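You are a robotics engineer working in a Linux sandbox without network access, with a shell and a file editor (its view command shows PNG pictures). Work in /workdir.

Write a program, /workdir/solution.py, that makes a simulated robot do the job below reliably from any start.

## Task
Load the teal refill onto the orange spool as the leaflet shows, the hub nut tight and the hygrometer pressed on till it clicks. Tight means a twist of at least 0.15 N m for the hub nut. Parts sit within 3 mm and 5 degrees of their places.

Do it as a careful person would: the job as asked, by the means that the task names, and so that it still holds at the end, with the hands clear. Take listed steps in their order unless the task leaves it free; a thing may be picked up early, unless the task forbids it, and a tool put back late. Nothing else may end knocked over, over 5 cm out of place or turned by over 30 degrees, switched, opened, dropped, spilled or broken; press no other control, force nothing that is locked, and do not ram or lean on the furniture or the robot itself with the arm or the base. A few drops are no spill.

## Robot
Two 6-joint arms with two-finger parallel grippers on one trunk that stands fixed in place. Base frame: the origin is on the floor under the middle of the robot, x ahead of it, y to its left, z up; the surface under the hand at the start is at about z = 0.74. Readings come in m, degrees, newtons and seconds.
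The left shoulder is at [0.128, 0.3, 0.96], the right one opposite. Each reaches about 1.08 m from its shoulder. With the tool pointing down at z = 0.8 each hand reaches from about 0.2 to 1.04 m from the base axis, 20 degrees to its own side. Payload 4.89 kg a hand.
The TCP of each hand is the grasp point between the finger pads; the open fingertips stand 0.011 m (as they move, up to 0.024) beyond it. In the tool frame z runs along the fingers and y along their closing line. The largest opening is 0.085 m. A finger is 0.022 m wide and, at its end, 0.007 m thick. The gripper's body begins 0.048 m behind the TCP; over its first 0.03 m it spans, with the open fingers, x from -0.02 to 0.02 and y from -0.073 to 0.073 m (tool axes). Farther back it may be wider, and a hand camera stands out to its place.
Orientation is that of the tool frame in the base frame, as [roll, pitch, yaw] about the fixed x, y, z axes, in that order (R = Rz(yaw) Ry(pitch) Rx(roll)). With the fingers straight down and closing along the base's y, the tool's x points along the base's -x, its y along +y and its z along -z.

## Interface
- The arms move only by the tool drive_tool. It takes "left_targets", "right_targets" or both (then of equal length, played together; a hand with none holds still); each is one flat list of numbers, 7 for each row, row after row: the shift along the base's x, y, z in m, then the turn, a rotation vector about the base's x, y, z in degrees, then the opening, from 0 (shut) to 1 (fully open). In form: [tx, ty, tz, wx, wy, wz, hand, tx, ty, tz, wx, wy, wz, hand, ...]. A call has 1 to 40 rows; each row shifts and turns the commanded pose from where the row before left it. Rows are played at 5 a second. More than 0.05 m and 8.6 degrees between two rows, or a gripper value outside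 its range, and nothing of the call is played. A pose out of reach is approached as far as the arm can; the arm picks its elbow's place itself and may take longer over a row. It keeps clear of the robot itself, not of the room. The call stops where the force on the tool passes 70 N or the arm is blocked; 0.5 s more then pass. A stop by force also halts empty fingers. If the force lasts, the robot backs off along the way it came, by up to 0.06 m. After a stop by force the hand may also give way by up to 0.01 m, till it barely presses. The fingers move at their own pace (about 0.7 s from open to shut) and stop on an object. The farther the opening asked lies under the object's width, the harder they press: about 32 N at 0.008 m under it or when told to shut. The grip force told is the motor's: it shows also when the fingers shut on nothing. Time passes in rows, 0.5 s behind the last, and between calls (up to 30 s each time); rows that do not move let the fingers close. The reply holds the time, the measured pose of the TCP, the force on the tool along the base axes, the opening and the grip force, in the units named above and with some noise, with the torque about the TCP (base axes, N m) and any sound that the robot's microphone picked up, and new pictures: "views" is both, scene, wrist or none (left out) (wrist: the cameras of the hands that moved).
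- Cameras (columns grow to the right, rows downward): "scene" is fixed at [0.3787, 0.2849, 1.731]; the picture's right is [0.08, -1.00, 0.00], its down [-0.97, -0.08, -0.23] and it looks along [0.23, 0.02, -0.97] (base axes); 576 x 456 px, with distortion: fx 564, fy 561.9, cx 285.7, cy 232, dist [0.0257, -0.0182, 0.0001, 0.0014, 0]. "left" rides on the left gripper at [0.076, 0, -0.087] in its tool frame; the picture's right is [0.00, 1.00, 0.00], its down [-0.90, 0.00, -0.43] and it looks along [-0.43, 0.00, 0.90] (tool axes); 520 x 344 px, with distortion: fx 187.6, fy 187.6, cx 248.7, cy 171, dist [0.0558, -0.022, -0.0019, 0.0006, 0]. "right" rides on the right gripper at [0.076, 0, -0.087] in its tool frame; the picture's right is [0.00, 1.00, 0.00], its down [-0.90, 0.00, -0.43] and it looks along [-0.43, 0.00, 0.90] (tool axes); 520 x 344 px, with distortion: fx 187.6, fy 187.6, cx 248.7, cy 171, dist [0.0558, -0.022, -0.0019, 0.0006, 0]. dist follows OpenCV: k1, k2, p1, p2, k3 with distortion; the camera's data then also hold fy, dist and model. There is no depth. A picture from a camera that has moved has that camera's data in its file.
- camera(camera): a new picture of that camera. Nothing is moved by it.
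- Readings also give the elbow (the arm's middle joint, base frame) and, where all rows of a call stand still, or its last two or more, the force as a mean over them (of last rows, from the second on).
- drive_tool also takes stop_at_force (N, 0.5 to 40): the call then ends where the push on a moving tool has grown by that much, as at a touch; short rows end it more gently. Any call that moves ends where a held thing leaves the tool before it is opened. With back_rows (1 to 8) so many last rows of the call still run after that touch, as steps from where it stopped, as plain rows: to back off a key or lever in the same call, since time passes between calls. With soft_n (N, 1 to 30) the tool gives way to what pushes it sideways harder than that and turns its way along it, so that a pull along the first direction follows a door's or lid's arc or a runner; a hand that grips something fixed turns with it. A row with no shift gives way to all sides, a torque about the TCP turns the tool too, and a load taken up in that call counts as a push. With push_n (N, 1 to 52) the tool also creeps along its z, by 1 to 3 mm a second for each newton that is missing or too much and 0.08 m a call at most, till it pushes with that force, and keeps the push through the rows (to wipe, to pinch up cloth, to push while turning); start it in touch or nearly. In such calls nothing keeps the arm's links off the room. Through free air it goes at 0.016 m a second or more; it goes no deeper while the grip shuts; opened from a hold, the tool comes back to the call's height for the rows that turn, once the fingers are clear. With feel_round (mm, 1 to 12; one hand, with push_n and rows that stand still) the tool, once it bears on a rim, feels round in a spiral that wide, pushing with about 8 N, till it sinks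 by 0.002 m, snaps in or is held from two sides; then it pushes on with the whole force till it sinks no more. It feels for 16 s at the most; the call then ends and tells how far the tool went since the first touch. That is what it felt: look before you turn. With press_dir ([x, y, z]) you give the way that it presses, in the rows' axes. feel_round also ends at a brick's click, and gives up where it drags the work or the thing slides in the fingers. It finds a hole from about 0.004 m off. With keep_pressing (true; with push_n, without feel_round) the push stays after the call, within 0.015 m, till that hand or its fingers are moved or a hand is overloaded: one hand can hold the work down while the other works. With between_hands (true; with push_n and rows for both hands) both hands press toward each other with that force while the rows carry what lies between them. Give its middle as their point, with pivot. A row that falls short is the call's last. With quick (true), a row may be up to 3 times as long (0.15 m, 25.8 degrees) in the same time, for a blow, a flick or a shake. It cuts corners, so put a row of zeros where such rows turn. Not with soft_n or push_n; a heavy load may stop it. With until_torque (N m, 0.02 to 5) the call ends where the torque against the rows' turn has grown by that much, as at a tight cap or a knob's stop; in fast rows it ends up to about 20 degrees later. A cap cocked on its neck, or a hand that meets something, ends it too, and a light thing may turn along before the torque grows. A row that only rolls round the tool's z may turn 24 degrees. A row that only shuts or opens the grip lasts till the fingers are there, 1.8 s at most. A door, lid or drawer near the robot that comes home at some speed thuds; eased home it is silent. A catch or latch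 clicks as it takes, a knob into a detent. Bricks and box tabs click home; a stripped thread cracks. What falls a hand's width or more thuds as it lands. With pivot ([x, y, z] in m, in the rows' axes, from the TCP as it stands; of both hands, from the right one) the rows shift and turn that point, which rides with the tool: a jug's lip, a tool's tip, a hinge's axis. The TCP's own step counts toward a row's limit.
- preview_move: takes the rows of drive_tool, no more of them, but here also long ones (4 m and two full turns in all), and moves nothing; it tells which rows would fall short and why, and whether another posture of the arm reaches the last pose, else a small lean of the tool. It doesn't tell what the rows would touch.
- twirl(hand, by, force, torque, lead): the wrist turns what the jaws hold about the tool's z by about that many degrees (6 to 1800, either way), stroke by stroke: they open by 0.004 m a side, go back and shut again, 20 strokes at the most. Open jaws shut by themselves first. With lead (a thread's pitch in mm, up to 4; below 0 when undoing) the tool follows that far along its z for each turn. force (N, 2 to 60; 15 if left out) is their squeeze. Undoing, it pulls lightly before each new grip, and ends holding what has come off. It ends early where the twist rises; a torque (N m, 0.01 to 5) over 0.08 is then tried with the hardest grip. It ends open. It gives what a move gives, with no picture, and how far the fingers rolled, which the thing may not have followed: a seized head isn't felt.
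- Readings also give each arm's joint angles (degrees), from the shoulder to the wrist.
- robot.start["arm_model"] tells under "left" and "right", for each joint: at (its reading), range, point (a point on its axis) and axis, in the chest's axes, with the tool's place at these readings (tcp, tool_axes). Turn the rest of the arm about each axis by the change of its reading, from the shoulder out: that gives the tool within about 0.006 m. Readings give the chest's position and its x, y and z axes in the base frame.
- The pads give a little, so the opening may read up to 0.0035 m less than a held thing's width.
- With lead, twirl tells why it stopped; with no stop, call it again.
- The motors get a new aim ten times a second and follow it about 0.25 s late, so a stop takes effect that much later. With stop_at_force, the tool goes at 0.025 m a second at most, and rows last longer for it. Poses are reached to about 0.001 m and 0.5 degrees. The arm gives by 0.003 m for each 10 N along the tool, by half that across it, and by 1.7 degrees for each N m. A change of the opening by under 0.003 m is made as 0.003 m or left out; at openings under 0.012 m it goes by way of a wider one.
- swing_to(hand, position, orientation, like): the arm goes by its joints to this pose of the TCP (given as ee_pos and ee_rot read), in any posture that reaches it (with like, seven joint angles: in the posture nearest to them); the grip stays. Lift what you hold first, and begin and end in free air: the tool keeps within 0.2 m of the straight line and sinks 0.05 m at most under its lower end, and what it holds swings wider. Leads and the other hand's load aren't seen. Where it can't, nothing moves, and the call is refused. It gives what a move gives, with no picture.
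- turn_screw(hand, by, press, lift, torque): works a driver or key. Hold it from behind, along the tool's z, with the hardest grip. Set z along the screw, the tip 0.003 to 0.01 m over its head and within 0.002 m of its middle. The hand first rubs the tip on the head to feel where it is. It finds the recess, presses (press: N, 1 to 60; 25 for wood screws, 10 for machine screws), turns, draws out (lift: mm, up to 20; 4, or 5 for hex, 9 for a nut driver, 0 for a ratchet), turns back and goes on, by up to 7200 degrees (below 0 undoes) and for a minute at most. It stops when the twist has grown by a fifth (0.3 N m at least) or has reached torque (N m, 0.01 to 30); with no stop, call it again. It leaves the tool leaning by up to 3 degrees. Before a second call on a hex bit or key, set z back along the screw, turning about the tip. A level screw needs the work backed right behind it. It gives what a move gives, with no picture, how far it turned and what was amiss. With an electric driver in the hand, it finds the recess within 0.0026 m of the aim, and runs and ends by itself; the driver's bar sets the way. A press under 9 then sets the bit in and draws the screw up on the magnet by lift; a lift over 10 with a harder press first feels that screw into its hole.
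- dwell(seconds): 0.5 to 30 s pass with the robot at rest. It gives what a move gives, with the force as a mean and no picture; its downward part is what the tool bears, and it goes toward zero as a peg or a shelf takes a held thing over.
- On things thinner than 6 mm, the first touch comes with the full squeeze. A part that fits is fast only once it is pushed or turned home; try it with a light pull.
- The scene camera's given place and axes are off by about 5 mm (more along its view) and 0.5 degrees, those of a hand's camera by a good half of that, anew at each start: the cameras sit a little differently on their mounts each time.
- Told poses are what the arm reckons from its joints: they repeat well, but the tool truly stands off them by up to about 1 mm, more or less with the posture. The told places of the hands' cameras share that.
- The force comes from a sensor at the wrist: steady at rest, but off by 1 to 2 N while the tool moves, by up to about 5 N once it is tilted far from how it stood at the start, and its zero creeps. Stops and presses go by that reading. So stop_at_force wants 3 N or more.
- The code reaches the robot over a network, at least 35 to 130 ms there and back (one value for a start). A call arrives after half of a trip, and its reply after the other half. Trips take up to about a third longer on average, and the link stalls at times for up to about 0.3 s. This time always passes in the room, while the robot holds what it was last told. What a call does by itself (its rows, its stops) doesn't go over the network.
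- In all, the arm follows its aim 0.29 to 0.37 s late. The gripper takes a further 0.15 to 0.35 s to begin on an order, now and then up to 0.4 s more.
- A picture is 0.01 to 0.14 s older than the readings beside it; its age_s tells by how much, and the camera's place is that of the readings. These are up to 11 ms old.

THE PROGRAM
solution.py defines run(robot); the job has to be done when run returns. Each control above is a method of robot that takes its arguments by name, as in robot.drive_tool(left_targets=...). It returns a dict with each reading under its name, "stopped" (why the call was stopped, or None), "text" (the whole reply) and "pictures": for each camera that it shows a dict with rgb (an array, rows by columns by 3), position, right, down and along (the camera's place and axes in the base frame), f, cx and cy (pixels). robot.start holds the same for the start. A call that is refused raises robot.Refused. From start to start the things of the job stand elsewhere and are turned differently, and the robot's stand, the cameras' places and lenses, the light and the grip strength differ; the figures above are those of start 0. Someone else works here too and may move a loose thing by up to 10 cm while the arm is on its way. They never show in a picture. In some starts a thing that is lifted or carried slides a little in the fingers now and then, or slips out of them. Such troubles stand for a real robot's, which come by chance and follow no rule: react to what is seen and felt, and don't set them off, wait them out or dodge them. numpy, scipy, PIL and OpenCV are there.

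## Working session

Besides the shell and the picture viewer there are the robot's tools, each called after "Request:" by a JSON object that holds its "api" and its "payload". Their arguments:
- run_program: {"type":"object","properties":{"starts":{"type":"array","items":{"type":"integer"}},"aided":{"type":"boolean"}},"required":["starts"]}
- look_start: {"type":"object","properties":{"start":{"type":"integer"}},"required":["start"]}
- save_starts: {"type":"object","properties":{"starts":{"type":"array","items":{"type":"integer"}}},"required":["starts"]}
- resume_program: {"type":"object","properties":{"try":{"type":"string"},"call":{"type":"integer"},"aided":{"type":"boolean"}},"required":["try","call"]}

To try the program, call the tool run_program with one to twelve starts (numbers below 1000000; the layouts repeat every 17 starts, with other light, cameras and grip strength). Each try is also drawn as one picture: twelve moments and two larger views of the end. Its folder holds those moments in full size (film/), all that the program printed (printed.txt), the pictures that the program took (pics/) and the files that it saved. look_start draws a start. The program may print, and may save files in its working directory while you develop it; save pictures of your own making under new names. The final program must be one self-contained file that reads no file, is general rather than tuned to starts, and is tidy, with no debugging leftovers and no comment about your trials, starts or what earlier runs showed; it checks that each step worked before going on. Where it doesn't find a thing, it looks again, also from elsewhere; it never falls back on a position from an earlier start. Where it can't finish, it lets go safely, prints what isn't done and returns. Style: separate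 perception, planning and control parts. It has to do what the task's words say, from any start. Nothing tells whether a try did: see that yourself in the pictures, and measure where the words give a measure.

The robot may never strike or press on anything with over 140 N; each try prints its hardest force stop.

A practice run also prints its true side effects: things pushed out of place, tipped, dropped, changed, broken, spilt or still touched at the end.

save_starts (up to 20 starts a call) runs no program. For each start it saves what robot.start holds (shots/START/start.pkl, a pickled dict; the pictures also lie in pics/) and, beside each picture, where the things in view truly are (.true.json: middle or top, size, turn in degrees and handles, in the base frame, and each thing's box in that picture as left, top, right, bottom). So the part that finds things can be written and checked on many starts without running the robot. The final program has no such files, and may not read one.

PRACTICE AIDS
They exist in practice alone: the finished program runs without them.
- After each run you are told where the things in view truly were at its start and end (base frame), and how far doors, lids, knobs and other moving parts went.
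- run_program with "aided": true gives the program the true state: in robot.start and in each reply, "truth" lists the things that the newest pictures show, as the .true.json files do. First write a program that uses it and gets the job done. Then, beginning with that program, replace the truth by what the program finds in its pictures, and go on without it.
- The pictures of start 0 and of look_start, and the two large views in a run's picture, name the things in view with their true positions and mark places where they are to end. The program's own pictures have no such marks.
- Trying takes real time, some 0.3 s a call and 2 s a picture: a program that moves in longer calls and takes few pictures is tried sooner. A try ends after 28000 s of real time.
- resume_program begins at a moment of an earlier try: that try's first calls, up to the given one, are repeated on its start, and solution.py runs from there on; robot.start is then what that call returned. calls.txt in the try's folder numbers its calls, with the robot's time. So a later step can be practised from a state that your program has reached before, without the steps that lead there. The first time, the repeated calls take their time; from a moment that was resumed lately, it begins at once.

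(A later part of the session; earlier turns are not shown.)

Request:
{"api": "run_program", "payload": {"starts": [54,56,57,60,62,64,67,51]}}

```text
start 54: the program ran to its end; ended at 376 s after 147 calls; force stops 0; side effects: none; picture: runs/018_start54/film.png
truly, at the start (base frame, m): lower spool half middle [0.425, 0.219, 0.784], turned -2.0 degrees; filament refill middle [0.432, 0.417, 0.769], turned -109.0 degrees; upper spool half middle [0.631, 0.49, 0.759], turned 55.0 degrees; desiccant pod middle [0.656, 0.174, 0.791], turned 2.0 degrees; hub nut middle [0.626, 0.335, 0.755], turned -95.0 degrees; hygrometer middle [0.602, 0.263, 0.757], turned 107.0 degrees; extruder driver middle [0.578, 0.024, 0.766], turned -90.0 degrees; axis driver middle [0.52, 0.024, 0.766], turned 90.0 degrees; axis driver middle [0.578, 0.08, 0.766], turned 90.0 degrees; extruder driver middle [0.52, 0.08, 0.766], turned -90.0 degrees; axis driver middle [0.636, 0.024, 0.766], turned -90.0 degrees; axis driver middle [0.636, 0.08, 0.766], turned -90.0 degrees; spool board middle [0.557, 0.363, 0.744], turned -95.0 degrees; control board middle [0.526, -0.152, 0.776], turned -90.0 degrees; electronics board middle [0.568, -0.152, 0.749], turned -90.0 degrees; fan bridge middle [0.65, -0.152, 0.755], turned -90.0 degrees
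truly, at the end (base frame, m): lower spool half middle [0.428, 0.22, 0.784], turned -10.0 degrees; filament refill middle [0.428, 0.22, 0.773], turned -119.0 degrees; upper spool half middle [0.428, 0.22, 0.798], turned -10.0 degrees; desiccant pod middle [0.427, 0.22, 0.795], turned 7.0 degrees; hub nut middle [0.428, 0.22, 0.815], turned -160.0 degrees; hygrometer middle [0.427, 0.22, 0.839], turned 110.0 degrees; spool board middle [0.557, 0.363, 0.744], turned -95.0 degrees; computer module middle [0.51, -0.324, 0.765], turned -90.0 degrees; extruder driver middle [0.52, 0.08, 0.766], turned -90.0 degrees; axis driver middle [0.578, 0.08, 0.766], turned 90.0 degrees; blade fuse middle [0.57, -0.302, 0.761], turned -90.0 degrees; control board middle [0.526, -0.152, 0.776], turned -90.0 degrees; radio module middle [0.51, -0.398, 0.763], turned -90.0 degrees; blade fuse middle [0.57, -0.357, 0.761], turned -90.0 degrees; axis driver middle [0.52, 0.024, 0.766], turned 90.0 degrees; axis driver middle [0.636, 0.08, 0.766], turned -90.0 degrees
The spool is loaded.

start 56: the program ran to its end; ended at 377 s after 145 calls; force stops 0; side effects: none; picture: runs/018_start56/film.png
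truly, at the start (base frame, m): lower spool half middle [0.526, 0.295, 0.784], turned -90.0 degrees; filament refill middle [0.455, 0.467, 0.769], turned 48.0 degrees; upper spool half middle [0.665, 0.533, 0.759], turned -90.0 degrees; desiccant pod middle [0.682, 0.29, 0.791], turned -175.0 degrees; hub nut middle [0.705, 0.376, 0.755], turned -78.0 degrees; hygrometer middle [0.594, 0.419, 0.757], turned -178.0 degrees; extruder driver middle [0.578, 0.074, 0.766], turned -90.0 degrees; axis driver middle [0.52, 0.074, 0.766], turned 90.0 degrees; axis driver middle [0.636, 0.074, 0.766], turned -90.0 degrees; axis driver middle [0.578, 0.13, 0.766], turned 90.0 degrees; extruder driver middle [0.52, 0.13, 0.766], turned -90.0 degrees; axis driver middle [0.636, 0.13, 0.766], turned -90.0 degrees; control board middle [0.526, -0.102, 0.776], turned -90.0 degrees; electronics board middle [0.568, -0.102, 0.749], turned -90.0 degrees; fan bridge middle [0.65, -0.102, 0.755], turned -90.0 degrees; control board leaflet middle [0.802, -0.102, 0.873], turned -90.0 degrees
truly, at the end (base frame, m): lower spool half middle [0.53, 0.293, 0.784], turned -93.0 degrees; filament refill middle [0.53, 0.293, 0.773], turned 49.0 degrees; upper spool half middle [0.53, 0.293, 0.798], turned -165.0 degrees; desiccant pod middle [0.529, 0.293, 0.795], turned -176.0 degrees; hub nut middle [0.53, 0.293, 0.815], turned -155.0 degrees; hygrometer middle [0.529, 0.293, 0.839], turned 173.0 degrees; spool board middle [0.592, 0.42, 0.744], turned -90.0 degrees; computer module middle [0.51, -0.274, 0.765], turned -90.0 degrees; extruder driver middle [0.52, 0.13, 0.766], turned -90.0 degrees; axis driver middle [0.578, 0.13, 0.766], turned 90.0 degrees; radio module middle [0.51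, -0.348, 0.763], turned -90.0 degrees; blade fuse middle [0.57, -0.252, 0.761], turned -90.0 degrees; blade fuse middle [0.57, -0.307, 0.761], turned -90.0 degrees; axis driver middle [0.636, 0.13, 0.766], turned -90.0 degrees; axis driver middle [0.52, 0.074, 0.766], turned 90.0 degrees; control board middle [0.526, -0.102, 0.776], turned -90.0 degrees
The spool is loaded.

start 57: the program ran to its end; ended at 381 s after 148 calls; force stops 0; side effects: none; picture: runs/018_start57/film.png
truly, at the start (base frame, m): lower spool half middle [0.506, 0.336, 0.784], turned -85.0 degrees; filament refill middle [0.429, 0.494, 0.769], turned -107.0 degrees; upper spool half middle [0.625, 0.585, 0.759], turned -85.0 degrees; desiccant pod middle [0.705, 0.33, 0.791], turned -32.0 degrees; hub nut middle [0.615, 0.452, 0.755], turned -167.0 degrees; hygrometer middle [0.69, 0.415, 0.757], turned -93.0 degrees; extruder driver middle [0.578, 0.124, 0.766], turned -90.0 degrees; axis driver middle [0.52, 0.124, 0.766], turned 90.0 degrees; axis driver middle [0.636, 0.124, 0.766], turned -90.0 degrees; control board middle [0.526, -0.052, 0.776], turned -90.0 degrees; electronics board middle [0.568, -0.052, 0.749], turned -90.0 degrees; axis driver middle [0.578, 0.18, 0.766], turned 90.0 degrees; extruder driver middle [0.52, 0.18, 0.766], turned -90.0 degrees; fan bridge middle [0.65, -0.052, 0.755], turned -90.0 degrees; axis driver middle [0.636, 0.18, 0.766], turned -90.0 degrees; control board leaflet middle [0.802, -0.052, 0.873], turned -90.0 degrees
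truly, at the end (base frame, m): lower spool half middle [0.508, 0.336, 0.784], turned -90.0 degrees; filament refill middle [0.508, 0.336, 0.773], turned -109.0 degrees; upper spool half middle [0.508, 0.336, 0.798], turned -126.0 degrees; desiccant pod middle [0.508, 0.336, 0.795], turned -37.0 degrees; hub nut middle [0.508, 0.336, 0.815], turned 135.0 degrees; hygrometer middle [0.508, 0.336, 0.839], turned -94.0 degrees; spool board middle [0.561, 0.467, 0.744], turned -85.0 degrees; extruder driver middle [0.52, 0.18, 0.766], turned -90.0 degrees; computer module middle [0.51, -0.224, 0.765], turned -90.0 degrees; radio module middle [0.51, -0.298, 0.763], turned -90.0 degrees; axis driver middle [0.578, 0.18, 0.766], turned 90.0 degrees; blade fuse middle [0.57, -0.257, 0.761], turned -90.0 degrees; blade fuse middle [0.57, -0.202, 0.761], turned -90.0 degrees; axis driver middle [0.52, 0.124, 0.766], turned 90.0 degrees; axis driver middle [0.636, 0.18, 0.766], turned -90.0 degrees; blower middle [0.528, -0.397, 0.764], turned -90.0 degrees
The spool is loaded.

start 60: the program ran to its end; ended at 383 s after 147 calls; force stops 0; side effects: none; picture: runs/018_start60/film.png
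truly, at the start (base frame, m): lower spool half middle [0.525, 0.332, 0.784], turned 96.0 degrees; filament refill middle [0.469, 0.51, 0.769], turned -73.0 degrees; upper spool half middle [0.659, 0.577, 0.759], turned -90.0 degrees; desiccant pod middle [0.66, 0.274, 0.791], turned 81.0 degrees; hub nut middle [0.657, 0.443, 0.755], turned -90.0 degrees; hygrometer middle [0.691, 0.358, 0.757], turned 171.0 degrees; extruder driver middle [0.578, 0.124, 0.766], turned -90.0 degrees; axis driver middle [0.52, 0.124, 0.766], turned 90.0 degrees; control board middle [0.526, -0.052, 0.776], turned -90.0 degrees; axis driver middle [0.636, 0.124, 0.766], turned -90.0 degrees; electronics board middle [0.568, -0.052, 0.749], turned -90.0 degrees; fan bridge middle [0.65, -0.052, 0.755], turned -90.0 degrees; axis driver middle [0.578, 0.18, 0.766], turned 90.0 degrees; extruder driver middle [0.52, 0.18, 0.766], turned -90.0 degrees; axis driver middle [0.636, 0.18, 0.766], turned -90.0 degrees; control board leaflet middle [0.802, -0.052, 0.873], turned -90.0 degrees
truly, at the end (base frame, m): lower spool half middle [0.527, 0.334, 0.784], turned 87.0 degrees; filament refill middle [0.528, 0.334, 0.773], turned -76.0 degrees; upper spool half middle [0.527, 0.334, 0.798], turned -165.0 degrees; desiccant pod middle [0.527, 0.334, 0.795], turned 72.0 degrees; hub nut middle [0.527, 0.334, 0.815], turned -150.0 degrees; hygrometer middle [0.527, 0.334, 0.839], turned 174.0 degrees; spool board middle [0.585, 0.465, 0.744], turned -90.0 degrees; computer module middle [0.51, -0.224, 0.765], turned -90.0 degrees; extruder driver middle [0.52, 0.18, 0.766], turned -90.0 degrees; radio module middle [0.51, -0.298, 0.763], turned -90.0 degrees; axis driver middle [0.578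, 0.18, 0.766], turned 90.0 degrees; blade fuse middle [0.57, -0.257, 0.761], turned -90.0 degrees; blade fuse middle [0.57, -0.202, 0.761], turned -90.0 degrees; axis driver middle [0.636, 0.18, 0.766], turned -90.0 degrees; axis driver middle [0.52, 0.124, 0.766], turned 90.0 degrees; blower middle [0.528, -0.397, 0.764], turned -90.0 degrees
The spool is loaded.

start 62: the program ran to its end; ended at 402 s after 149 calls; force stops 0; side effects: none; picture: runs/018_start62/film.png
truly, at the start (base frame, m): lower spool half middle [0.495, 0.263, 0.784], turned -2.0 degrees; filament refill middle [0.494, 0.48, 0.769], turned 7.0 degrees; upper spool half middle [0.677, 0.532, 0.759], turned -90.0 degrees; desiccant pod middle [0.73, 0.299, 0.791], turned -120.0 degrees; hub nut middle [0.675, 0.398, 0.755], turned -90.0 degrees; hygrometer middle [0.673, 0.332, 0.757], turned 83.0 degrees; axis driver middle [0.52, 0.074, 0.766], turned 90.0 degrees; extruder driver middle [0.52, 0.13, 0.766], turned -90.0 degrees; extruder driver middle [0.578, 0.074, 0.766], turned -90.0 degrees; axis driver middle [0.578, 0.13, 0.766], turned 90.0 degrees; control board middle [0.526, -0.102, 0.776], turned -90.0 degrees; axis driver middle [0.636, 0.074, 0.766], turned -90.0 degrees; axis driver middle [0.636, 0.13, 0.766], turned -90.0 degrees; electronics board middle [0.568, -0.102, 0.749], turned -90.0 degrees; spool board middle [0.603, 0.42, 0.744], turned -90.0 degrees
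truly, at the end (base frame, m): lower spool half middle [0.493, 0.259, 0.784], turned -6.0 degrees; filament refill middle [0.493, 0.259, 0.773], turned 11.0 degrees; upper spool half middle [0.494, 0.259, 0.798], turned 173.0 degrees; desiccant pod middle [0.493, 0.259, 0.795], turned -130.0 degrees; hub nut middle [0.493, 0.259, 0.815], turned -106.0 degrees; hygrometer middle [0.493, 0.259, 0.839], turned 84.0 degrees; spool board middle [0.603, 0.42, 0.744], turned -90.0 degrees; computer module middle [0.51, -0.274, 0.765], turned -90.0 degrees; extruder driver middle [0.52, 0.13, 0.766], turned -90.0 degrees; axis driver middle [0.578, 0.13, 0.766], turned 90.0 degrees; radio module middle [0.51, -0.348, 0.763], turned -90.0 degrees; blade fuse middle [0.57, -0.252, 0.761], turned -90.0 degrees; axis driver middle [0.636, 0.13, 0.766], turned -90.0 degrees; blade fuse middle [0.57, -0.307, 0.761], turned -90.0 degrees; axis driver middle [0.52, 0.074, 0.766], turned 90.0 degrees; extruder driver middle [0.578, 0.074, 0.766], turned -90.0 degrees
The spool is loaded.

start 64: the program ran to its end; ended at 421 s after 156 calls; force stops 0; side effects: none; picture: runs/018_start64/film.png
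truly, at the start (base frame, m): lower spool half middle [0.538, 0.256, 0.784], turned 4.0 degrees; filament refill middle [0.517, 0.437, 0.769], turned -69.0 degrees; upper spool half middle [0.696, 0.477, 0.759], turned -88.0 degrees; desiccant pod middle [0.706, 0.171, 0.791], turned 40.0 degrees; hub nut middle [0.721, 0.343, 0.755], turned -18.0 degrees; hygrometer middle [0.72, 0.261, 0.757], turned -88.0 degrees; axis driver middle [0.57, 0.024, 0.766], turned 90.0 degrees; extruder driver middle [0.57, 0.08, 0.766], turned -90.0 degrees; extruder driver middle [0.628, 0.024, 0.766], turned -90.0 degrees; axis driver middle [0.628, 0.08, 0.766], turned 90.0 degrees; axis driver middle [0.686, 0.024, 0.766], turned -90.0 degrees; axis driver middle [0.686, 0.08, 0.766], turned -90.0 degrees; control board middle [0.576, -0.152, 0.776], turned -90.0 degrees; electronics board middle [0.618, -0.152, 0.749], turned -90.0 degrees; fan bridge middle [0.7, -0.152, 0.755], turned -90.0 degrees; control board leaflet middle [0.852, -0.152, 0.873], turned -90.0 degrees
truly, at the end (base frame, m): lower spool half middle [0.539, 0.254, 0.784], turned 5.0 degrees; filament refill middle [0.538, 0.253, 0.773], turned -68.0 degrees; upper spool half middle [0.539, 0.254, 0.798], turned -139.0 degrees; desiccant pod middle [0.539, 0.254, 0.795], turned 52.0 degrees; hub nut middle [0.539, 0.254, 0.815], turned -68.0 degrees; hygrometer middle [0.539, 0.254, 0.839], turned -90.0 degrees; spool board middle [0.625, 0.363, 0.744], turned -88.0 degrees; extruder driver middle [0.57, 0.08, 0.766], turned -90.0 degrees; axis driver middle [0.628, 0.08, 0.766], turned 90.0 degrees; computer module middle [0.56, -0.324, 0.765], turned -90.0 degrees; axis driver middle [0.686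, 0.08, 0.766], turned -90.0 degrees; axis driver middle [0.57, 0.024, 0.766], turned 90.0 degrees; extruder driver middle [0.628, 0.024, 0.766], turned -90.0 degrees; control board middle [0.576, -0.152, 0.776], turned -90.0 degrees; radio module middle [0.56, -0.398, 0.763], turned -90.0 degrees; blade fuse middle [0.62, -0.302, 0.761], turned -90.0 degrees
The spool is loaded.

start 67: the program ran to its end; ended at 385 s after 146 calls; force stops 0; side effects: none; picture: runs/018_start67/film.png
truly, at the start (base frame, m): lower spool half middle [0.587, 0.245, 0.784], turned -90.0 degrees; filament refill middle [0.531, 0.493, 0.769], turned -35.0 degrees; upper spool half middle [0.727, 0.482, 0.759], turned -90.0 degrees; desiccant pod middle [0.706, 0.167, 0.791], turned 39.0 degrees; hub nut middle [0.725, 0.348, 0.755], turned -90.0 degrees; hygrometer middle [0.757, 0.276, 0.757], turned 51.0 degrees; axis driver middle [0.57, 0.024, 0.766], turned 90.0 degrees; extruder driver middle [0.628, 0.024, 0.766], turned -90.0 degrees; extruder driver middle [0.57, 0.08, 0.766], turned -90.0 degrees; axis driver middle [0.628, 0.08, 0.766], turned 90.0 degrees; axis driver middle [0.686, 0.024, 0.766], turned -90.0 degrees; axis driver middle [0.686, 0.08, 0.766], turned -90.0 degrees; control board middle [0.576, -0.152, 0.776], turned -90.0 degrees; electronics board middle [0.618, -0.152, 0.749], turned -90.0 degrees; fan bridge middle [0.7, -0.152, 0.755], turned -90.0 degrees; spool board middle [0.653, 0.37, 0.744], turned -90.0 degrees
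truly, at the end (base frame, m): lower spool half middle [0.59, 0.244, 0.784], turned -92.0 degrees; filament refill middle [0.59, 0.244, 0.773], turned 15.0 degrees; upper spool half middle [0.59, 0.244, 0.798], turned -165.0 degrees; desiccant pod middle [0.59, 0.243, 0.795], turned 38.0 degrees; hub nut middle [0.59, 0.244, 0.815], turned -149.0 degrees; hygrometer middle [0.59, 0.243, 0.839], turned 45.0 degrees; spool board middle [0.653, 0.37, 0.744], turned -90.0 degrees; extruder driver middle [0.57, 0.08, 0.766], turned -90.0 degrees; axis driver middle [0.628, 0.08, 0.766], turned 90.0 degrees; computer module middle [0.56, -0.324, 0.765], turned -90.0 degrees; axis driver middle [0.686, 0.08, 0.766], turned -90.0 degrees; axis driver middle [0.57, 0.024, 0.766], turned 90.0 degrees; extruder driver middle [0.628, 0.024, 0.766], turned -90.0 degrees; control board middle [0.576, -0.152, 0.776], turned -90.0 degrees; radio module middle [0.56, -0.398, 0.763], turned -90.0 degrees; blade fuse middle [0.62, -0.302, 0.761], turned -90.0 degrees
The spool is loaded.

start 51: the program ran to its end; ended at 448 s after 172 calls; force stops 0; side effects: none; picture: runs/018_start51/film.png
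truly, at the start (base frame, m): lower spool half middle [0.586, 0.221, 0.784], turned 91.0 degrees; filament refill middle [0.48, 0.409, 0.767], turned -12.0 degrees; upper spool half middle [0.727, 0.482, 0.759], turned -90.0 degrees; desiccant pod middle [0.779, 0.1, 0.755], turned -179.0 degrees; hub nut middle [0.725, 0.348, 0.755], turned -90.0 degrees; hygrometer middle [0.787, 0.346, 0.757], turned -178.0 degrees; axis driver middle [0.57, 0.024, 0.766], turned 90.0 degrees; extruder driver middle [0.57, 0.08, 0.766], turned -90.0 degrees; extruder driver middle [0.628, 0.024, 0.766], turned -90.0 degrees; axis driver middle [0.628, 0.08, 0.766], turned 90.0 degrees; axis driver middle [0.686, 0.024, 0.766], turned -90.0 degrees; axis driver middle [0.686, 0.08, 0.766], turned -90.0 degrees; control board middle [0.576, -0.152, 0.776], turned -90.0 degrees; electronics board middle [0.618, -0.152, 0.749], turned -90.0 degrees; fan bridge middle [0.7, -0.152, 0.755], turned -90.0 degrees; control board leaflet middle [0.852, -0.152, 0.873], turned -90.0 degrees
truly, at the end (base frame, m): lower spool half middle [0.59, 0.22, 0.784], turned 91.0 degrees; filament refill middle [0.59, 0.22, 0.773], turned -20.0 degrees; upper spool half middle [0.59, 0.22, 0.798], turned -162.0 degrees; desiccant pod middle [0.589, 0.221, 0.795], turned -108.0 degrees; hub nut middle [0.59, 0.22, 0.815], turned -147.0 degrees; hygrometer middle [0.589, 0.221, 0.839], turned 178.0 degrees; spool board middle [0.653, 0.37, 0.744], turned -90.0 degrees; extruder driver middle [0.57, 0.08, 0.766], turned -90.0 degrees; axis driver middle [0.628, 0.08, 0.766], turned 90.0 degrees; computer module middle [0.56, -0.324, 0.765], turned -90.0 degrees; axis driver middle [0.686, 0.08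, 0.766], turned -90.0 degrees; axis driver middle [0.57, 0.024, 0.766], turned 90.0 degrees; extruder driver middle [0.628, 0.024, 0.766], turned -90.0 degrees; control board middle [0.576, -0.152, 0.776], turned -90.0 degrees; radio module middle [0.56, -0.398, 0.763], turned -90.0 degrees; blade fuse middle [0.62, -0.302, 0.761], turned -90.0 degrees
mount the filament refill: the filament refill has moved
The spool is loaded.
```

```bash
cd /workdir && cat src/a_geometry.py src/b_view.py
```

```text
"""Load the filament refill onto the two-part spool, as its leaflet shows.

Order of work: refill onto the lower half, upper half on top, hub nut screwed
tight, desiccant pod into the hub, hygrometer clicked onto the pod.

The file has five parts: geometry and part models, perception, planning,
control, and the job itself. Units are metres, degrees, newtons and seconds.
"""
import copy
import functools
import itertools
import re
from dataclasses import dataclass, field, replace

import cv2
import numpy as np
from scipy import ndimage
from scipy.spatial.transform import Rotation

# =============================================================================
# Geometry and part models
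# =============================================================================

X, Y, Z = np.eye(3)
TOOL_DOWN = np.diag([-1.0, 1.0, -1.0])
TABLE_Z = 0.74
BOARD_SIZE = np.array([0.30, 0.41])
BOARD_THICKNESS = 0.009
MAX_OPENING = 0.085
FINGER_WIDTH = 0.022


def unit(v):
    v = np.asarray(v, float)
    return v / np.maximum(np.linalg.norm(v, axis=-1, keepdims=True), 1e-12)


def turn(vector):
    """Rotation matrix of a rotation vector in degrees."""
    return Rotation.from_rotvec(np.asarray(vector, float), degrees=True).as_matrix()


def turn_vector(matrix):
    return Rotation.from_matrix(matrix).as_rotvec(degrees=True)


def angle_between(a, b):
    return float(np.degrees(np.arctan2(np.linalg.norm(np.cross(a, b)), np.dot(a, b))))


def swing(a, b):
    """Rotation vector of the shortest turn that takes direction a to b."""
    axis = np.cross(a, b)
    if np.linalg.norm(axis) < 1e-9:
        axis = np.cross(a, X if abs(a[0]) < 0.9 else Y)
    return unit(axis) * angle_between(a, b)


def wrap(angle, period=360.0):
    return (angle + period / 2) % period - period / 2


def heading(angle):
    """Level unit vectors at these angles from the x axis."""
    a = np.radians(angle)
    return np.stack([np.cos(a), np.sin(a), np.zeros_like(a)], -1)


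@dataclass
class Pose:
    p: np.ndarray
    R: np.ndarray = field(default_factory=lambda: np.eye(3))

    def __matmul__(self, other):
        return Pose(self.p + self.R @ other.p, self.R @ other.R)

    def inverse(self):
        return Pose(-self.R.T @ self.p, self.R.T)

    def apply(self, points):
        return np.asarray(points) @ self.R.T + self.p

    def shifted(self, shift):
        return Pose(self.p + shift, self.R)

    def turned(self, vector, about=None):
        about = self.p if about is None else about
        R = turn(vector)
        return Pose(about + R @ (self.p - about), R @ self.R)

    @property
    def axis(self):
        return self.R[:, 2]

    @property
    def tilt(self):
        return angle_between(self.axis, Z)

    @property
    def yaw(self):
        x = turn(swing(self.axis, Z)) @ self.R[:, 0]
        return float(np.degrees(np.arctan2(x[1], x[0])))


def upright(position, yaw=0.0):
    return Pose(np.array(position, float), turn(Z * yaw))


AIR, ORANGE, HOLLOW, TEAL, CARD, BLACK, WHITE, LID, SLOTS, DISPLAY, WOOD = range(11)

HOLE_COUNT = 10
HOLE_CIRCLE = 0.0552
HOLE_RADIUS = 0.0093
SLOT_COUNT = 16
SLOT_RADIUS = 0.0155
SLOT_ROWS = 0.0174 + 0.014 * np.arange(4)
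DISPLAY_BOX = (-0.0125, 0.0125, -0.0071, 0.0071)


@dataclass(frozen=True)
class Tube:
    """A piece of a round part: radii and heights in the part's own frame."""
    inner: float
    outer: float
    low: float
    high: float
    material: int
    holes: bool = False
    top: int = AIR


@dataclass(frozen=True, eq=False)
class Part:
    """A round part; its frame lies in the middle of its foot, z along its axis."""
    name: str
    tubes: tuple
    signs: tuple              # level rings by which it is spotted: material, height, inner and outer radius
    pattern: tuple = ()       # gaps that show its turn: material, radius, height, number around the axis
    seat: float = 0.0         # height of its foot on the finished spool
    slack: float = 0.0025     # how far above that it may come to rest while it is held
    grip_width: float = 0.0
    grip_heights: tuple = ()  # how low the fingertips go on it, the best first
    grip_radius: float = 0.0  # middle of the wall, where it is too wide to be spanned
    members: tuple = ()

    @property
    def radius(self):
        return max(t.outer for t in self.tubes)

    @property
    def height(self):
        return max(t.high for t in self.tubes)

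    def centre(self, pose):
        return pose.apply([0.0, 0.0, self.height / 2])

    def rims(self, pose):
        """Points on the outer edges of all tubes."""
        circle = heading(np.arange(0, 360, 15))
        return pose.apply(np.concatenate([t.outer * circle + Z * z for t in self.tubes for z in (t.low, t.high)]))

    def lowest(self, pose):
        """Height of the part's lowest point."""
        return float(self.rims(pose)[:, 2].min())

    def distance(self, pose, points):
        """How far the nearest of these points is from the part."""
        local = (points - pose.p) @ pose.R
        radius, height = np.hypot(local[:, 0], local[:, 1]), local[:, 2]
        return min(np.hypot(np.maximum(np.maximum(t.inner - radius, radius - t.outer), 0),
                            np.maximum(np.maximum(t.low - height, height - t.high), 0)).min() for t in self.tubes)


LOWER = Part(
    "lower spool half",
    (Tube(0.0, 0.0699, 0.0, 0.004, ORANGE, holes=True), Tube(0.034, 0.038, 0.004, 0.009, ORANGE),
     Tube(0.0, 0.0165, 0.004, 0.0708, HOLLOW), Tube(0.0165, 0.0198, 0.004, 0.071, ORANGE)),
    signs=((ORANGE, 0.004, 0.0, 0.068),), pattern=(ORANGE, HOLE_CIRCLE, 0.004, HOLE_COUNT),
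    grip_width=0.040, grip_heights=(0.040,))
REFILL = Part(
    "filament refill",
    (Tube(0.0429, 0.0623, 0.0003, 0.0395, TEAL), Tube(0.0402, 0.0429, 0.0, 0.0395, CARD)),
    signs=((TEAL, 0.039, 0.043, 0.061),), pattern=(TEAL, 0.052, 0.0395, 4),
    seat=0.004, slack=0.0035, grip_width=0.0232, grip_heights=(0.0235, 0.0270, 0.0297), grip_radius=0.0510)
UPPER = Part(
    "upper spool half",
    (Tube(0.034, 0.038, 0.0, 0.006, ORANGE), Tube(0.0205, 0.0700, 0.006, 0.0087, ORANGE, holes=True),
     Tube(0.0205, 0.027, 0.0087, 0.021, ORANGE)),
    signs=((ORANGE, 0.008, 0.022, 0.068),), pattern=(ORANGE, HOLE_CIRCLE, 0.008, HOLE_COUNT),
    seat=0.039, grip_width=0.054, grip_heights=(0.0102,))
NUT = Part(
    "hub nut",
    (Tube(0.0209, 0.0276, 0.0002, 0.0118, BLACK),),
    signs=((BLACK, 0.008, 0.019, 0.028),),
    seat=0.060, slack=0.0108, grip_width=0.0553, grip_heights=(0.002, 0.005))
POD = Part(
    "desiccant pod",
    (Tube(0.0, 0.0140, 0.0, 0.002, WHITE), Tube(0.0, 0.0153, 0.002, 0.012, WHITE),
     Tube(0.0, 0.0153, 0.012, 0.0647, SLOTS), Tube(0.0, 0.0153, 0.0647, 0.084, WHITE, top=LID)),
    signs=((SLOTS, 0.020, 0.0, 0.012), (SLOTS, 0.045, 0.0, 0.012), (WHITE, 0.083, 0.0, 0.013)),
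    seat=0.004, slack=0.014, grip_width=0.0304, grip_heights=(0.063, 0.069))
HYGROMETER = Part(
    "hygrometer",
    (Tube(0.0, 0.0194, 0.0003, 0.0142, BLACK), Tube(0.0, 0.0184, 0.0142, 0.0157, BLACK, top=DISPLAY)),
    signs=((BLACK, 0.014, 0.011, 0.019), (DISPLAY, 0.015, 0.0, 0.008)), pattern=(BLACK, 0.010, 0.0157, 2),
    seat=0.082, slack=0.0032, grip_width=0.0389, grip_heights=(0.0025, 0.006))
PARTS = (LOWER, REFILL, UPPER, NUT, POD, HYGROMETER)


@functools.lru_cache(maxsize=None)
def assembly(members):
    """The spool with these parts on their seats, as one part. Its turn is that of the upper half."""
    if len(members) == 1:
        return members[0]
    tubes = tuple(replace(t, low=t.low + part.seat, high=t.high + part.seat, holes=t.holes and part is UPPER)
                  for part in members for t in part.tubes)
    top = UPPER if UPPER in members else REFILL
    material, height, _, outer = top.signs[0]
    pattern = (ORANGE, HOLE_CIRCLE, top.seat + height, HOLE_COUNT) if top is UPPER else ()
    return Part("spool", tubes, ((material, top.seat + height, 0.043, outer),), pattern, members=members)


CAMERA_MOUNT = Pose(np.array([0.0764, 0.0, -0.0873]), turn(Y * -25.49) @ turn(Z * 90.0))


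def fingertip_reach(width):
    """How far the fingertips stand beyond the TCP at this opening."""
    return float(np.sqrt(0.05715 ** 2 - (width / 2 - 0.005) ** 2) - 0.0322)


@functools.lru_cache(maxsize=None)
def _gripper_blocks(millimetres):
    def block(half_x, outline, spacing):
        corners = np.array(outline + outline[:1])
        rim = np.concatenate([np.linspace(a, b, int(np.linalg.norm(b - a) / spacing) + 1, endpoint=False)
                              for a, b in zip(corners, corners[1:])])
        return np.concatenate([np.c_[np.full(len(rim), x), rim] for x in np.linspace(-half_x, half_x, 5)])

    face, tip = millimetres / 2000, fingertip_reach(millimetres / 1000)
    finger = [(face, tip), (face + 0.007, tip), (face + 0.015, tip - 0.038), (face, tip - 0.038)]
    knuckle = [(face, tip - 0.036), (face + 0.016, tip - 0.036), (face + 0.031, tip - 0.047),
               (face + 0.031, tip - 0.056), (face, tip - 0.052)]
    linkage = [(face + 0.001, tip - 0.041), (face + 0.031, tip - 0.050), (0.068, -0.088),
               (0.030, -0.100), (0.004, -0.086)]
    body = [(-0.044, -0.066), (0.044, -0.066), (0.044, -0.150), (-0.044, -0.150)]
    left = [block(0.011, finger, 0.004), block(0.014, knuckle, 0.004), block(0.020, linkage, 0.01)]
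    return [*left, *(points * [1, -1, 1] for points in left), block(0.038, body, 0.01)]


def gripper_blocks(width):
    """The gripper as convex blocks, each given by points on its surface in the tool frame."""
    return _gripper_blocks(int(round(np.clip(width, 0.0, MAX_OPENING) * 1000)))


def tool_pose(position, yaw=0.0, lean=np.zeros(3)):
    """The tool pointing down, turned about the vertical by yaw, then leant by a rotation vector."""
    return Pose(np.array(position, float), turn(lean) @ turn(Z * yaw) @ TOOL_DOWN)


def tool_angles(tool):
    """Yaw and lean of a tool pose, as tool_pose takes them."""
    return Pose(tool.p, tool.R @ TOOL_DOWN).yaw, swing(Z, -tool.axis)


def tool_path(start, goal, step, turn_step=8.0):
    """Poses after start up to goal. The yaw never passes 180 degrees, where the wrist's range ends."""
    (yaw0, lean0), (yaw1, lean1) = tool_angles(start), tool_angles(goal)
    angle = abs(yaw1 - yaw0) + np.linalg.norm(lean1 - lean0)
    count = max(1, int(np.ceil(max(np.linalg.norm(goal.p - start.p) / step, angle / turn_step))))
    return [tool_pose(start.p + s * (goal.p - start.p), yaw0 + s * (yaw1 - yaw0), lean0 + s * (lean1 - lean0))
            for s in np.arange(1, count + 1) / count]


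# =============================================================================
# Perception: pictures
# =============================================================================

def ramp(value, low, high):
    return np.clip((value - low) / (high - low), 0.0, 1.0)


def likeness(material, rgb):
    """How well white-balanced colours (board brightness about 150) suit a material, 0 to 1."""
    log = np.log(np.maximum(rgb, 0.0) + 8.0)
    red, yellow = log[..., 0] - log[..., 1], log[..., 1] - log[..., 2]
    bright = rgb.max(-1)
    if material == ORANGE:
        glaring = ramp(red - 0.5 * yellow, 0.06, 0.14) * ramp(bright, 150.0, 185.0)
        return np.maximum(ramp(red, 0.24, 0.42), glaring) * ramp(yellow, -0.05, 0.10)
    if material == HOLLOW:
        return ramp(-bright, -150.0, -100.0) * ramp(red - 0.3 * yellow, 0.0, 0.15)
    if material == SLOTS:
        return ramp(bright, 40.0, 80.0) * ramp(red, -0.12, -0.04)
    if material == TEAL:
        return ramp(-red, 0.12, 0.40)
    if material == CARD:
        return ramp(red, -0.15, 0.10)
    if material == BLACK:
        warm = np.maximum(log[..., 0] - log[..., 2], 0.0)
        return ramp(-bright * (1 + 2 * warm), -120.0, -65.0)
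    if material == DISPLAY:
        return ramp(bright, 45.0, 80.0) * ramp(-red, -0.14, -0.06)
    if material == WOOD:
        return (ramp(red, 0.04, 0.10) * ramp(-red, -0.36, -0.26) * ramp(yellow, 0.10, 0.18)
                * ramp(bright, 25.0, 45.0))
    return ramp(bright, 40.0, 80.0) * ramp(-np.abs(red + yellow), -0.34, -0.18)


def plausibility(material, rgb):
    """As likeness, but allowing for grey glare on black parts and for shade on the display."""
    suits = likeness(material, rgb)
    if material == BLACK:
        return np.maximum(suits, 0.55 * likeness(WHITE, rgb))
    return np.maximum(suits, 0.8 * likeness(DISPLAY, 1.7 * rgb)) if material == DISPLAY else suits


class View:
    """One picture with its camera. A hand camera's view also knows the tool and its fingers."""

    def __init__(self, picture, mount_error=None, finger_width=None):
        axes = np.array([picture["right"], picture["down"], picture["along"]], float).T
        self.told = Pose(np.array(picture["position"], float), Rotation.from_matrix(axes).as_matrix())
        self.correct(np.zeros(6) if mount_error is None else mount_error)
        self.focal = np.array([picture["f"], picture.get("fy", picture["f"])], float)
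        self.middle = np.array([picture["cx"], picture["cy"]], float)
        self.distortion = np.array(picture.get("dist", np.zeros(5)), float)
        self.rgb = self._balanced(np.asarray(picture["rgb"], np.float32)[..., :3])
        self.covered = np.zeros(self.rgb.shape[:2], np.float32)
        self.tool = None
        if finger_width is not None:
            self.tool = self.told @ CAMERA_MOUNT.inverse()
            self._cover([self.tool.apply(points) for points in gripper_blocks(finger_width)],
                        2 if mount_error is not None else 6)

    def correct(self, mount_error):
        self.camera = self.told @ Pose(mount_error[:3], turn(mount_error[3:]))

    @staticmethod
    def _balanced(rgb):
        sample = cv2.blur(rgb, (5, 5))[::4, ::4].reshape(-1, 3)
        sample = sample[sample.min(1) > 40]
        log = np.log(sample + 8.0)
        grey = sample[log.max(1) - log.min(1) < 0.2]
        if len(grey) < 200:
            return rgb
        cast = np.median(grey / grey.mean(1, keepdims=True), 0)
        level = np.clip(185.0 / np.percentile(sample.max(1), 90), 0.7, 1.5)
        return (rgb * (level / cast)).astype(np.float32)

    def _cover(self, blocks, margin):
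        mask = np.zeros_like(self.covered)
        for points in blocks:
            pixels = self.project(points)
            pixels = pixels[np.isfinite(pixels).all(1)]
            if len(pixels) > 2:
                cv2.fillConvexPoly(mask, cv2.convexHull(np.round(pixels).astype(np.int32)), 1.0)
        self.covered = np.maximum(self.covered, cv2.dilate(mask, np.ones((2 * margin + 1,) * 2, np.uint8)))

    def behind(self, part, pose):
        """This view without the region that a held part hides."""
        view = copy.copy(self)
        view._cover([part.rims(pose)], 3)
        return view

    def project(self, points):
        """Pixels of base-frame points; NaN for points far outside the field of view."""
        local = (np.asarray(points) - self.camera.p) @ self.camera.R
        depth = np.where(local[..., 2] > 0.005, local[..., 2], np.nan)
        x, y = local[..., 0] / depth, local[..., 1] / depth
        k1, k2, p1, p2, k3 = self.distortion
        r2 = x * x + y * y
        r2 = np.where(r2 < 3.2, r2, np.nan)
        radial = 1 + r2 * (k1 + r2 * (k2 + r2 * k3))
        bent = np.stack([x * radial + 2 * p1 * x * y + p2 * (r2 + 2 * x * x),
                         y * radial + p1 * (r2 + 2 * y * y) + 2 * p2 * x * y], -1)
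        return bent * self.focal + self.middle

    def pixel_size(self, point):
        return float(np.linalg.norm(point - self.camera.p) / self.focal[0])

    @staticmethod
    def _lookup(image, pixels, outside):
        grid = np.nan_to_num(pixels, nan=-9.0).astype(np.float32)
        return cv2.remap(image, grid[..., 0], grid[..., 1], cv2.INTER_LINEAR,
                         borderMode=cv2.BORDER_CONSTANT, borderValue=outside)

    def colour_at(self, pixels):
        """Colours at a two-dimensional array of pixels."""
        return self._lookup(self.rgb, pixels, (0.0, 0.0, 0.0))

    def _slots(self):
        """Where thin orange marks alternate with white, as on the pod."""
        rgb = cv2.GaussianBlur(self.rgb, (0, 0), 0.6)
        warmth = (rgb[..., 0] - rgb[..., 2]) / (rgb[..., 0] + rgb[..., 2] + 16)
        window = np.ones((9, 9), np.uint8)
        marks = cv2.morphologyEx(np.maximum(warmth, 0), cv2.MORPH_TOPHAT, window) * (rgb[..., 1] > rgb[..., 2])
        gaps = cv2.morphologyEx(warmth, cv2.MORPH_BLACKHAT, window) * (warmth < 0.25)
        lit = rgb.max(-1) > 45
        marks, gaps = (cv2.GaussianBlur(np.minimum(a, 0.2) * lit, (0, 0), 2.5) for a in (marks, gaps))
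        mixed = cv2.GaussianBlur(self.rgb, (0, 0), 2.0)
        red, yellow = np.moveaxis(-np.diff(np.log(mixed + 8.0)), -1, 0)
        salmon = ramp(red, 0.03, 0.09) * ramp(-red, -0.50, -0.38) * ramp(red - 0.7 * yellow, -0.02, 0.03)
        bleached = ramp(mixed.min(-1), 130.0, 160.0)
        strength = ramp(np.sqrt(marks * gaps), 0.008, 0.028) * ramp(mixed.max(-1), 55.0, 85.0)
        return (np.maximum(salmon, bleached) * strength).astype(np.float32)

    def material_at(self, material, pixels, judge=likeness):
        return self._lookup(self._slots, pixels, 0.0) if material == SLOTS else judge(material, self.colour_at(pixels))

    def shows(self, pixels):
        """Whether pixels lie in the picture and clear of the gripper."""
        return self._lookup(self.covered, pixels, 1.0) < 0.01
```

```bash
cd /workdir && cat src/c_fit.py; cat src/z_dev.py
```

```text
# =============================================================================
# Perception: fitting part models to the edges in a picture
# =============================================================================

def _in_hole(points):
    radius = np.hypot(points[:, 0], points[:, 1])
    angle = np.radians(wrap(np.degrees(np.arctan2(points[:, 1], points[:, 0])), 360 / HOLE_COUNT))
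    return radius ** 2 + HOLE_CIRCLE ** 2 - 2 * radius * HOLE_CIRCLE * np.cos(angle) < HOLE_RADIUS ** 2


def _hit_tube(tube, origin, rays):
    """Distance at which each ray meets a tube (inf where it misses), and the material there."""
    with np.errstate(divide="ignore", invalid="ignore"):
        planes = (np.array([[tube.low], [tube.high]]) - origin[2]) / rays[:, 2]
        a = rays[:, 0] ** 2 + rays[:, 1] ** 2
        b = (rays[:, :2] @ origin[:2]) / a
        base = b * b - (origin[:2] @ origin[:2]) / a
        outer, inner = np.sqrt(base + tube.outer ** 2 / a), np.sqrt(base + tube.inner ** 2 / a)
        enter, leave = np.maximum(planes.min(0), -b - outer), np.minimum(planes.max(0), -b + outer)
        enter = np.where(np.abs(enter + b) < inner, inner - b, enter)
        hit = (enter < leave) & (enter > 0)
    first = origin + rays * np.where(hit, enter, 0.0)[:, None]
    if tube.holes:
        hit &= ~(_in_hole(first) & _in_hole(origin + rays * np.where(hit, leave, 0.0)[:, None]))
    material = np.full(len(rays), tube.material)
    if tube.top != AIR:
        x0, x1, y0, y1 = DISPLAY_BOX if tube.top == DISPLAY else (-1, 1, -1, 1)
        material[(first[:, 2] > tube.high - 1e-6) & (x0 < first[:, 0]) & (first[:, 0] < x1)
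                 & (y0 < first[:, 1]) & (first[:, 1] < y1)] = tube.top
    return np.where(hit, enter, np.inf), material


def cast_rays(origin, rays, bodies):
    """First hits of unit rays among (part, pose) bodies: distance, material and body number."""
    distance = np.full(len(rays), np.inf)
    material, owner = np.full(len(rays), AIR), np.full(len(rays), -1)
    for number, (part, pose) in enumerate(bodies):
        local_origin, local_rays = (origin - pose.p) @ pose.R, rays @ pose.R
        for tube in part.tubes:
            found, stuff = _hit_tube(tube, local_origin, local_rays)
            nearer = found < distance
            distance[nearer], material[nearer], owner[nearer] = found[nearer], stuff[nearer], number
    return distance, material, owner


def _outline(part, eye, spacing):
    """Points and tangents, in the part's frame, of all lines that may show as an edge."""
    pieces = []

    def circle(centre, radius, height):
        angles = np.linspace(0, 360, max(10, int(2 * np.pi * radius / spacing)), endpoint=False)
        pieces.append((centre + radius * heading(angles) + Z * height, heading(angles + 90)))

    def line(a, b):
        count = max(2, int(np.linalg.norm(b - a) / spacing))
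        share = (np.arange(count)[:, None] + 0.5) / count
        pieces.append((a + share * (b - a), np.tile(unit(b - a), (count, 1))))

    for tube in part.tubes:
        for height in (tube.low, tube.high):
            circle(np.zeros(3), tube.outer, height)
            if tube.inner > 0:
                circle(np.zeros(3), tube.inner, height)
            for centre in HOLE_CIRCLE * heading(np.arange(HOLE_COUNT) * 360 / HOLE_COUNT) if tube.holes else ():
                circle(centre, HOLE_RADIUS, height)
        away = np.hypot(eye[0], eye[1])
        if away > tube.outer and tube.high - tube.low > 2 * spacing:
            for side in (1, -1):
                angle = np.arctan2(eye[1], eye[0]) + side * np.arccos(tube.outer / away)
                foot = tube.outer * heading(np.degrees(angle))
                line(foot + Z * tube.low, foot + Z * tube.high)
        if tube.top == DISPLAY:
            x0, x1, y0, y1 = DISPLAY_BOX
            corners = np.array([(x0, y0), (x1, y0), (x1, y1), (x0, y1), (x0, y0)])
            for a, b in zip(corners, corners[1:]):
                line(np.append(a, tube.high), np.append(b, tube.high))
    return np.concatenate([p for p, _ in pieces]), np.concatenate([t for _, t in pieces])


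@dataclass
class Edges:
    """Model edge points that a view should show, with the material on their two sides."""
    points: np.ndarray
    normals: np.ndarray
    inside: np.ndarray
    outside: np.ndarray


def visible_edges(view, part, pose, others):
    eye = view.camera.p
    size = view.pixel_size(part.centre(pose))
    points, tangents = _outline(part, (eye - pose.p) @ pose.R, size * (2.0 if part.radius < 0.04 else 3.0))
    points, tangents = pose.apply(points), tangents @ pose.R.T
    sight = points - eye
    distance = np.linalg.norm(sight, axis=1)
    across = unit(np.cross(sight, tangents)) * (distance / view.focal[0])[:, None]
    rays = np.concatenate([unit(sight + k * across) for k in (-1.8, -0.12, 0.12, 1.8)])
    depth, material, owner = (a.reshape(4, -1) for a in cast_rays(eye, rays, [(part, pose), *others]))
    look = np.where(material == SLOTS, WHITE, material)
    on_part = (owner == 0) & (np.abs(depth - distance) < 0.008)
    flip = ~on_part[1]
    keep = ((look[1] != look[2]) & (look[0] == look[1]) & (look[2] == look[3])
            & (on_part[1] | on_part[2]) & (depth[1:3].min(0) > distance - 0.008))
    pixels = view.project(points)
    along = unit(view.project(points + 1e-4 * tangents) - pixels)
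    normals = np.stack([along[:, 1], -along[:, 0]], 1)
    outward = view.project(points + np.where(flip[:, None], -across, across)) - pixels
    normals *= np.sign((normals * outward).sum(1))[:, None]
    keep &= np.isfinite(normals).all(1)
    keep &= view.shows(pixels[:, None] + np.array([[-1.5], [1.5]]) * normals[:, None]).all(1)
    inside, outside = np.where(flip, material[2], material[1]), np.where(flip, material[1], material[2])
    return Edges(points[keep], normals[keep], inside[keep], outside[keep])


def measure_edges(view, edges, reach):
    """Offset in pixels from each model edge to the best real edge within reach, and its strength."""
    steps = np.arange(-reach - 2.5, reach + 2.6, 0.5)
    pixels = view.project(edges.points)[:, None] + steps[:, None] * edges.normals[:, None]
    rgb, shown = view.colour_at(pixels), view.shows(pixels)
    smooth = ndimage.uniform_filter1d(rgb, 3, axis=1)
    near_in, near_out, far_in, far_out = smooth[:, 3:-7], smooth[:, 7:-3], smooth[:, 1:-9], smooth[:, 9:-1]
    change = np.log(np.maximum(near_out, 0) + 15) - np.log(np.maximum(near_in, 0) + 15)
    shade, warming = change.mean(-1), change[..., 0] - change[..., 2]
    contrast = np.sqrt(shade ** 2 + 3 * ((change - shade[..., None]) ** 2).sum(-1))
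    suits = np.zeros_like(contrast)
    for inside, outside in set(zip(edges.inside, edges.outside)):
        rows = (edges.inside == inside) & (edges.outside == outside)
        beyond = (1 - (0.45 if inside in (WHITE, LID, SLOTS, BLACK) else 0.85) * likeness(inside, far_out[rows])
                  if outside == AIR else plausibility(outside, far_out[rows]))
        if inside == BLACK:
            beyond = beyond * ((shade[rows] > 0) | (warming[rows] > 0.15))
        suits[rows] = plausibility(inside, far_in[rows]) * beyond
    offsets = steps[5:-5]
    suits *= shown[:, 3:-7] & shown[:, 7:-3]
    best = np.argmax(contrast / (contrast + 0.6) * suits / (1 + 0.7 * (offsets / reach) ** 2), 1)
    rows = np.arange(len(best))
    window = rgb[rows[:, None], best[:, None] + np.arange(1, 10)]
    step = window[:, -1] - window[:, 0]
    share = ((window - window[:, :1]) * step[:, None]).sum(-1) / ((step ** 2).sum(-1, keepdims=True) + 1e-6)
    exact = 2.0 - 0.5 * (np.clip(share, 0, 1).sum(1) - 0.5)
    strength = ramp(contrast[rows, best], 0.06, 0.25) * ramp(suits[rows, best], 0.15, 0.55)
    return offsets[best] + exact, strength


def edge_slopes(view, edges):
    """Pixels that each edge moves along its normal per metre of shift along x, y and z."""
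    pixels = view.project(edges.points)
    moves = [((view.project(edges.points + 1e-5 * axis) - pixels) * edges.normals).sum(1) for axis in (X, Y, Z)]
    return np.nan_to_num(np.stack(moves, 1) / 1e-5)


@dataclass
class Fit:
    pose: Pose
    quality: float
    count: int


@dataclass
class Belief:
    """Expected pose, with the spread of shifts and turns along the given axes. A part's own spin is only damped."""
    pose: Pose
    shift: tuple
    turn: tuple
    axes: np.ndarray = field(default_factory=lambda: np.eye(3))

    def equations(self, part, pose):
        error = np.concatenate([(part.centre(self.pose) - part.centre(pose)) @ self.axes,
                                swing(pose.axis, self.pose.axis) @ self.axes])
        spread = np.array([*self.shift, *self.turn], float)
        return np.kron(np.eye(2), self.axes.T) / spread[:, None], error / spread


def resting(pose):
    return Belief(pose, (0.05, 0.05, 0.0002), (0.01, 0.01, 3.0))


def loose(pose):
    return Belief(pose, (0.05, 0.05, 0.008), (12.0, 12.0, 6.0))


EDGE_NOISE = 0.9
MOUNT_SPREAD = np.array([0.004, 0.004, 0.004, 0.4, 0.4, 0.4])


def fit_part(views, part, belief, others=(), reaches=(6, 4, 3, 2, 1.5), start=None, mount_error=None):
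    """Fit a part's pose to its edges. A mount_error array, if given, is refined in place with it."""
    pose = belief.pose if start is None else start
    unknowns = 6 if mount_error is None else 12
    quality, count = 0.0, 0
    for reach in reaches:
        centre = part.centre(pose)
        slopes, offsets, strengths, shares = [], [], [], []
        for view in views:
            edges = visible_edges(view, part, pose, others)
            if len(edges.points) == 0:
                continue
            offset, strength = measure_edges(view, edges, reach)
            slope = edge_slopes(view, edges)
            columns = [slope, np.radians(np.cross(edges.points - centre, slope))]
            if mount_error is not None:
                columns += [-slope @ view.camera.R,
                            -np.radians(np.cross(edges.points - view.camera.p, slope)) @ view.camera.R]
            slopes.append(np.hstack(columns))
            offsets.append(offset)
            strengths.append(strength)
            white_foot = (edges.inside == WHITE) & ((edges.points - pose.p) @ pose.axis < 0.012)
            shares.append(np.where((edges.inside == SLOTS) | white_foot, 0.25, 1.0))
        count = sum(map(len, offsets))
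        if count < 12:
            return Fit(pose, 0.0, count)
        slope, offset, strength, share = map(np.concatenate, (slopes, offsets, strengths, shares))
        prior, wanted = np.zeros((unknowns, unknowns)), np.zeros(unknowns)
        prior[:6, :6], wanted[:6] = belief.equations(part, pose)
        if mount_error is not None:
            prior[6:, 6:], wanted[6:] = np.diag(1 / MOUNT_SPREAD), -mount_error / MOUNT_SPREAD
        change = np.zeros(unknowns)
        for scale in np.geomspace(reach, max(0.45, reach / 3), 5):
            weight = share * strength / (1 + ((offset - slope @ change) / scale) ** 2) ** 2 / max(EDGE_NOISE, scale) ** 2
            change = np.linalg.solve((slope.T * weight) @ slope + prior.T @ prior,
                                     (slope.T * weight) @ offset + prior.T @ wanted)
        pose = pose.turned(change[3:6], centre).shifted(change[:3])
        if mount_error is not None:
            mount_error += change[6:]
            for view in views:
                view.correct(mount_error)
        quality = float(np.average(strength * np.exp(-((offset - slope @ change) / 0.9) ** 2), weights=share))
    return Fit(pose, quality, count)


import pickle, time  #DEV
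STATE = dict(n=0, truth={})  #DEV
def tlog(*a):  #DEV
    with open('trace.txt', 'a') as f: print(*a, file=f)  #DEV
def trace(hand, options):  #DEV
    r = hand.reply; s = hand.side  #DEV
    extra = [l[:220] for l in r['text'].split('\n') if not l.startswith(('clock', 'left_', 'right_', 'chest', 'left joints', 'right joints', 'stops so', 'hardest'))]  #DEV
    extra = ['TOUCH' if 'force on the tool changed by as much' in l else l for l in extra]  #DEV
    yaw, lean = tool_angles(hand.pose)  #DEV
    tlog('   ', r['clock'], s[0], r[s + '_ee_pos'], f'y{yaw:.0f} l{np.linalg.norm(lean):.1f}', 'F', r[s + '_force'], 'T', r[s + '_ft_torque'][2], 'w', r[s + '_width'], r[s + '_grip_force'], {k: v for k, v in options.items() if k not in ('pivot', 'press_dir')} or '', *extra)  #DEV
LAST=[]  #DEV
def trace_fits(part, fits): LAST[:] = fits  #DEV
def trace_job(job):  #DEV
    STATE['job'] = job; camera = job.robot.camera  #DEV
    def wrapped(**k):  #DEV
        r = camera(**k); STATE['last'] = r  #DEV
        STATE['truth'].update({t['name']: t for t in r.get('truth') or []})  #DEV
        return r  #DEV
    job.hand.picture = lambda: wrapped(camera='left')['pictures']['left']  #DEV
def trace_view(view):  #DEV
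    job = STATE['job']; STATE['n'] += 1; sc = job.scene  #DEV
    raw = lambda p: (p.p, p.R)  #DEV
    pickle.dump(dict(picture=STATE['last']['pictures']['left'], truth=STATE['last'].get('truth'), error=job.mount_error, width=job.hand.width, load=job.load and (job.load.part.name, raw(job.load.grip)), board=sc and raw(sc.board), poses=sc and {p.name: raw(q) for p, q in sc.poses.items()}, mounted=sc and [p.name for p in sc.mounted]), open(f"view{STATE['n']:03d}.pkl", 'wb'))  #DEV
def trace_note(tag, part, fit, expected=None):  #DEV
    if fit is None: return tlog(f"[{STATE['n']}]", tag, part.name, 'NONE')  #DEV
    out = f"[{STATE['n']}] {tag} {part.name} q{fit.quality:.2f} n{fit.count} c{np.round(part.centre(fit.pose), 4)} tilt {fit.pose.tilt:.1f} yaw {fit.pose.yaw:.0f}"  #DEV
    if expected is not None: out += f" vs exp {np.round(1000 * (part.centre(fit.pose) - part.centre(expected)), 1)} {angle_between(fit.pose.axis, expected.axis):.1f}"  #DEV
    if tag == 'held': out += f" firm/slid {LAST[0].quality:.2f}/{LAST[1].quality:.2f}"  #DEV
    t = STATE['truth'].get(part.name)  #DEV
    if t: out += f" | ERR {np.round(1000 * (part.centre(fit.pose) - t['centre']), 1)} true tilt {t['tilt']} yaw {t['yaw']}"  #DEV
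    tlog(out)  #DEV
def trace_plan(tag, stance):  #DEV
    tlog(tag, '' if stance is None else f'{np.round(stance.tool.p, 4)} y{tool_angles(stance.tool)[0]:.0f} l{np.linalg.norm(tool_angles(stance.tool)[1]):.0f} o{stance.opening:.3f} c{stance.cost:.2f}')  #DEV
```

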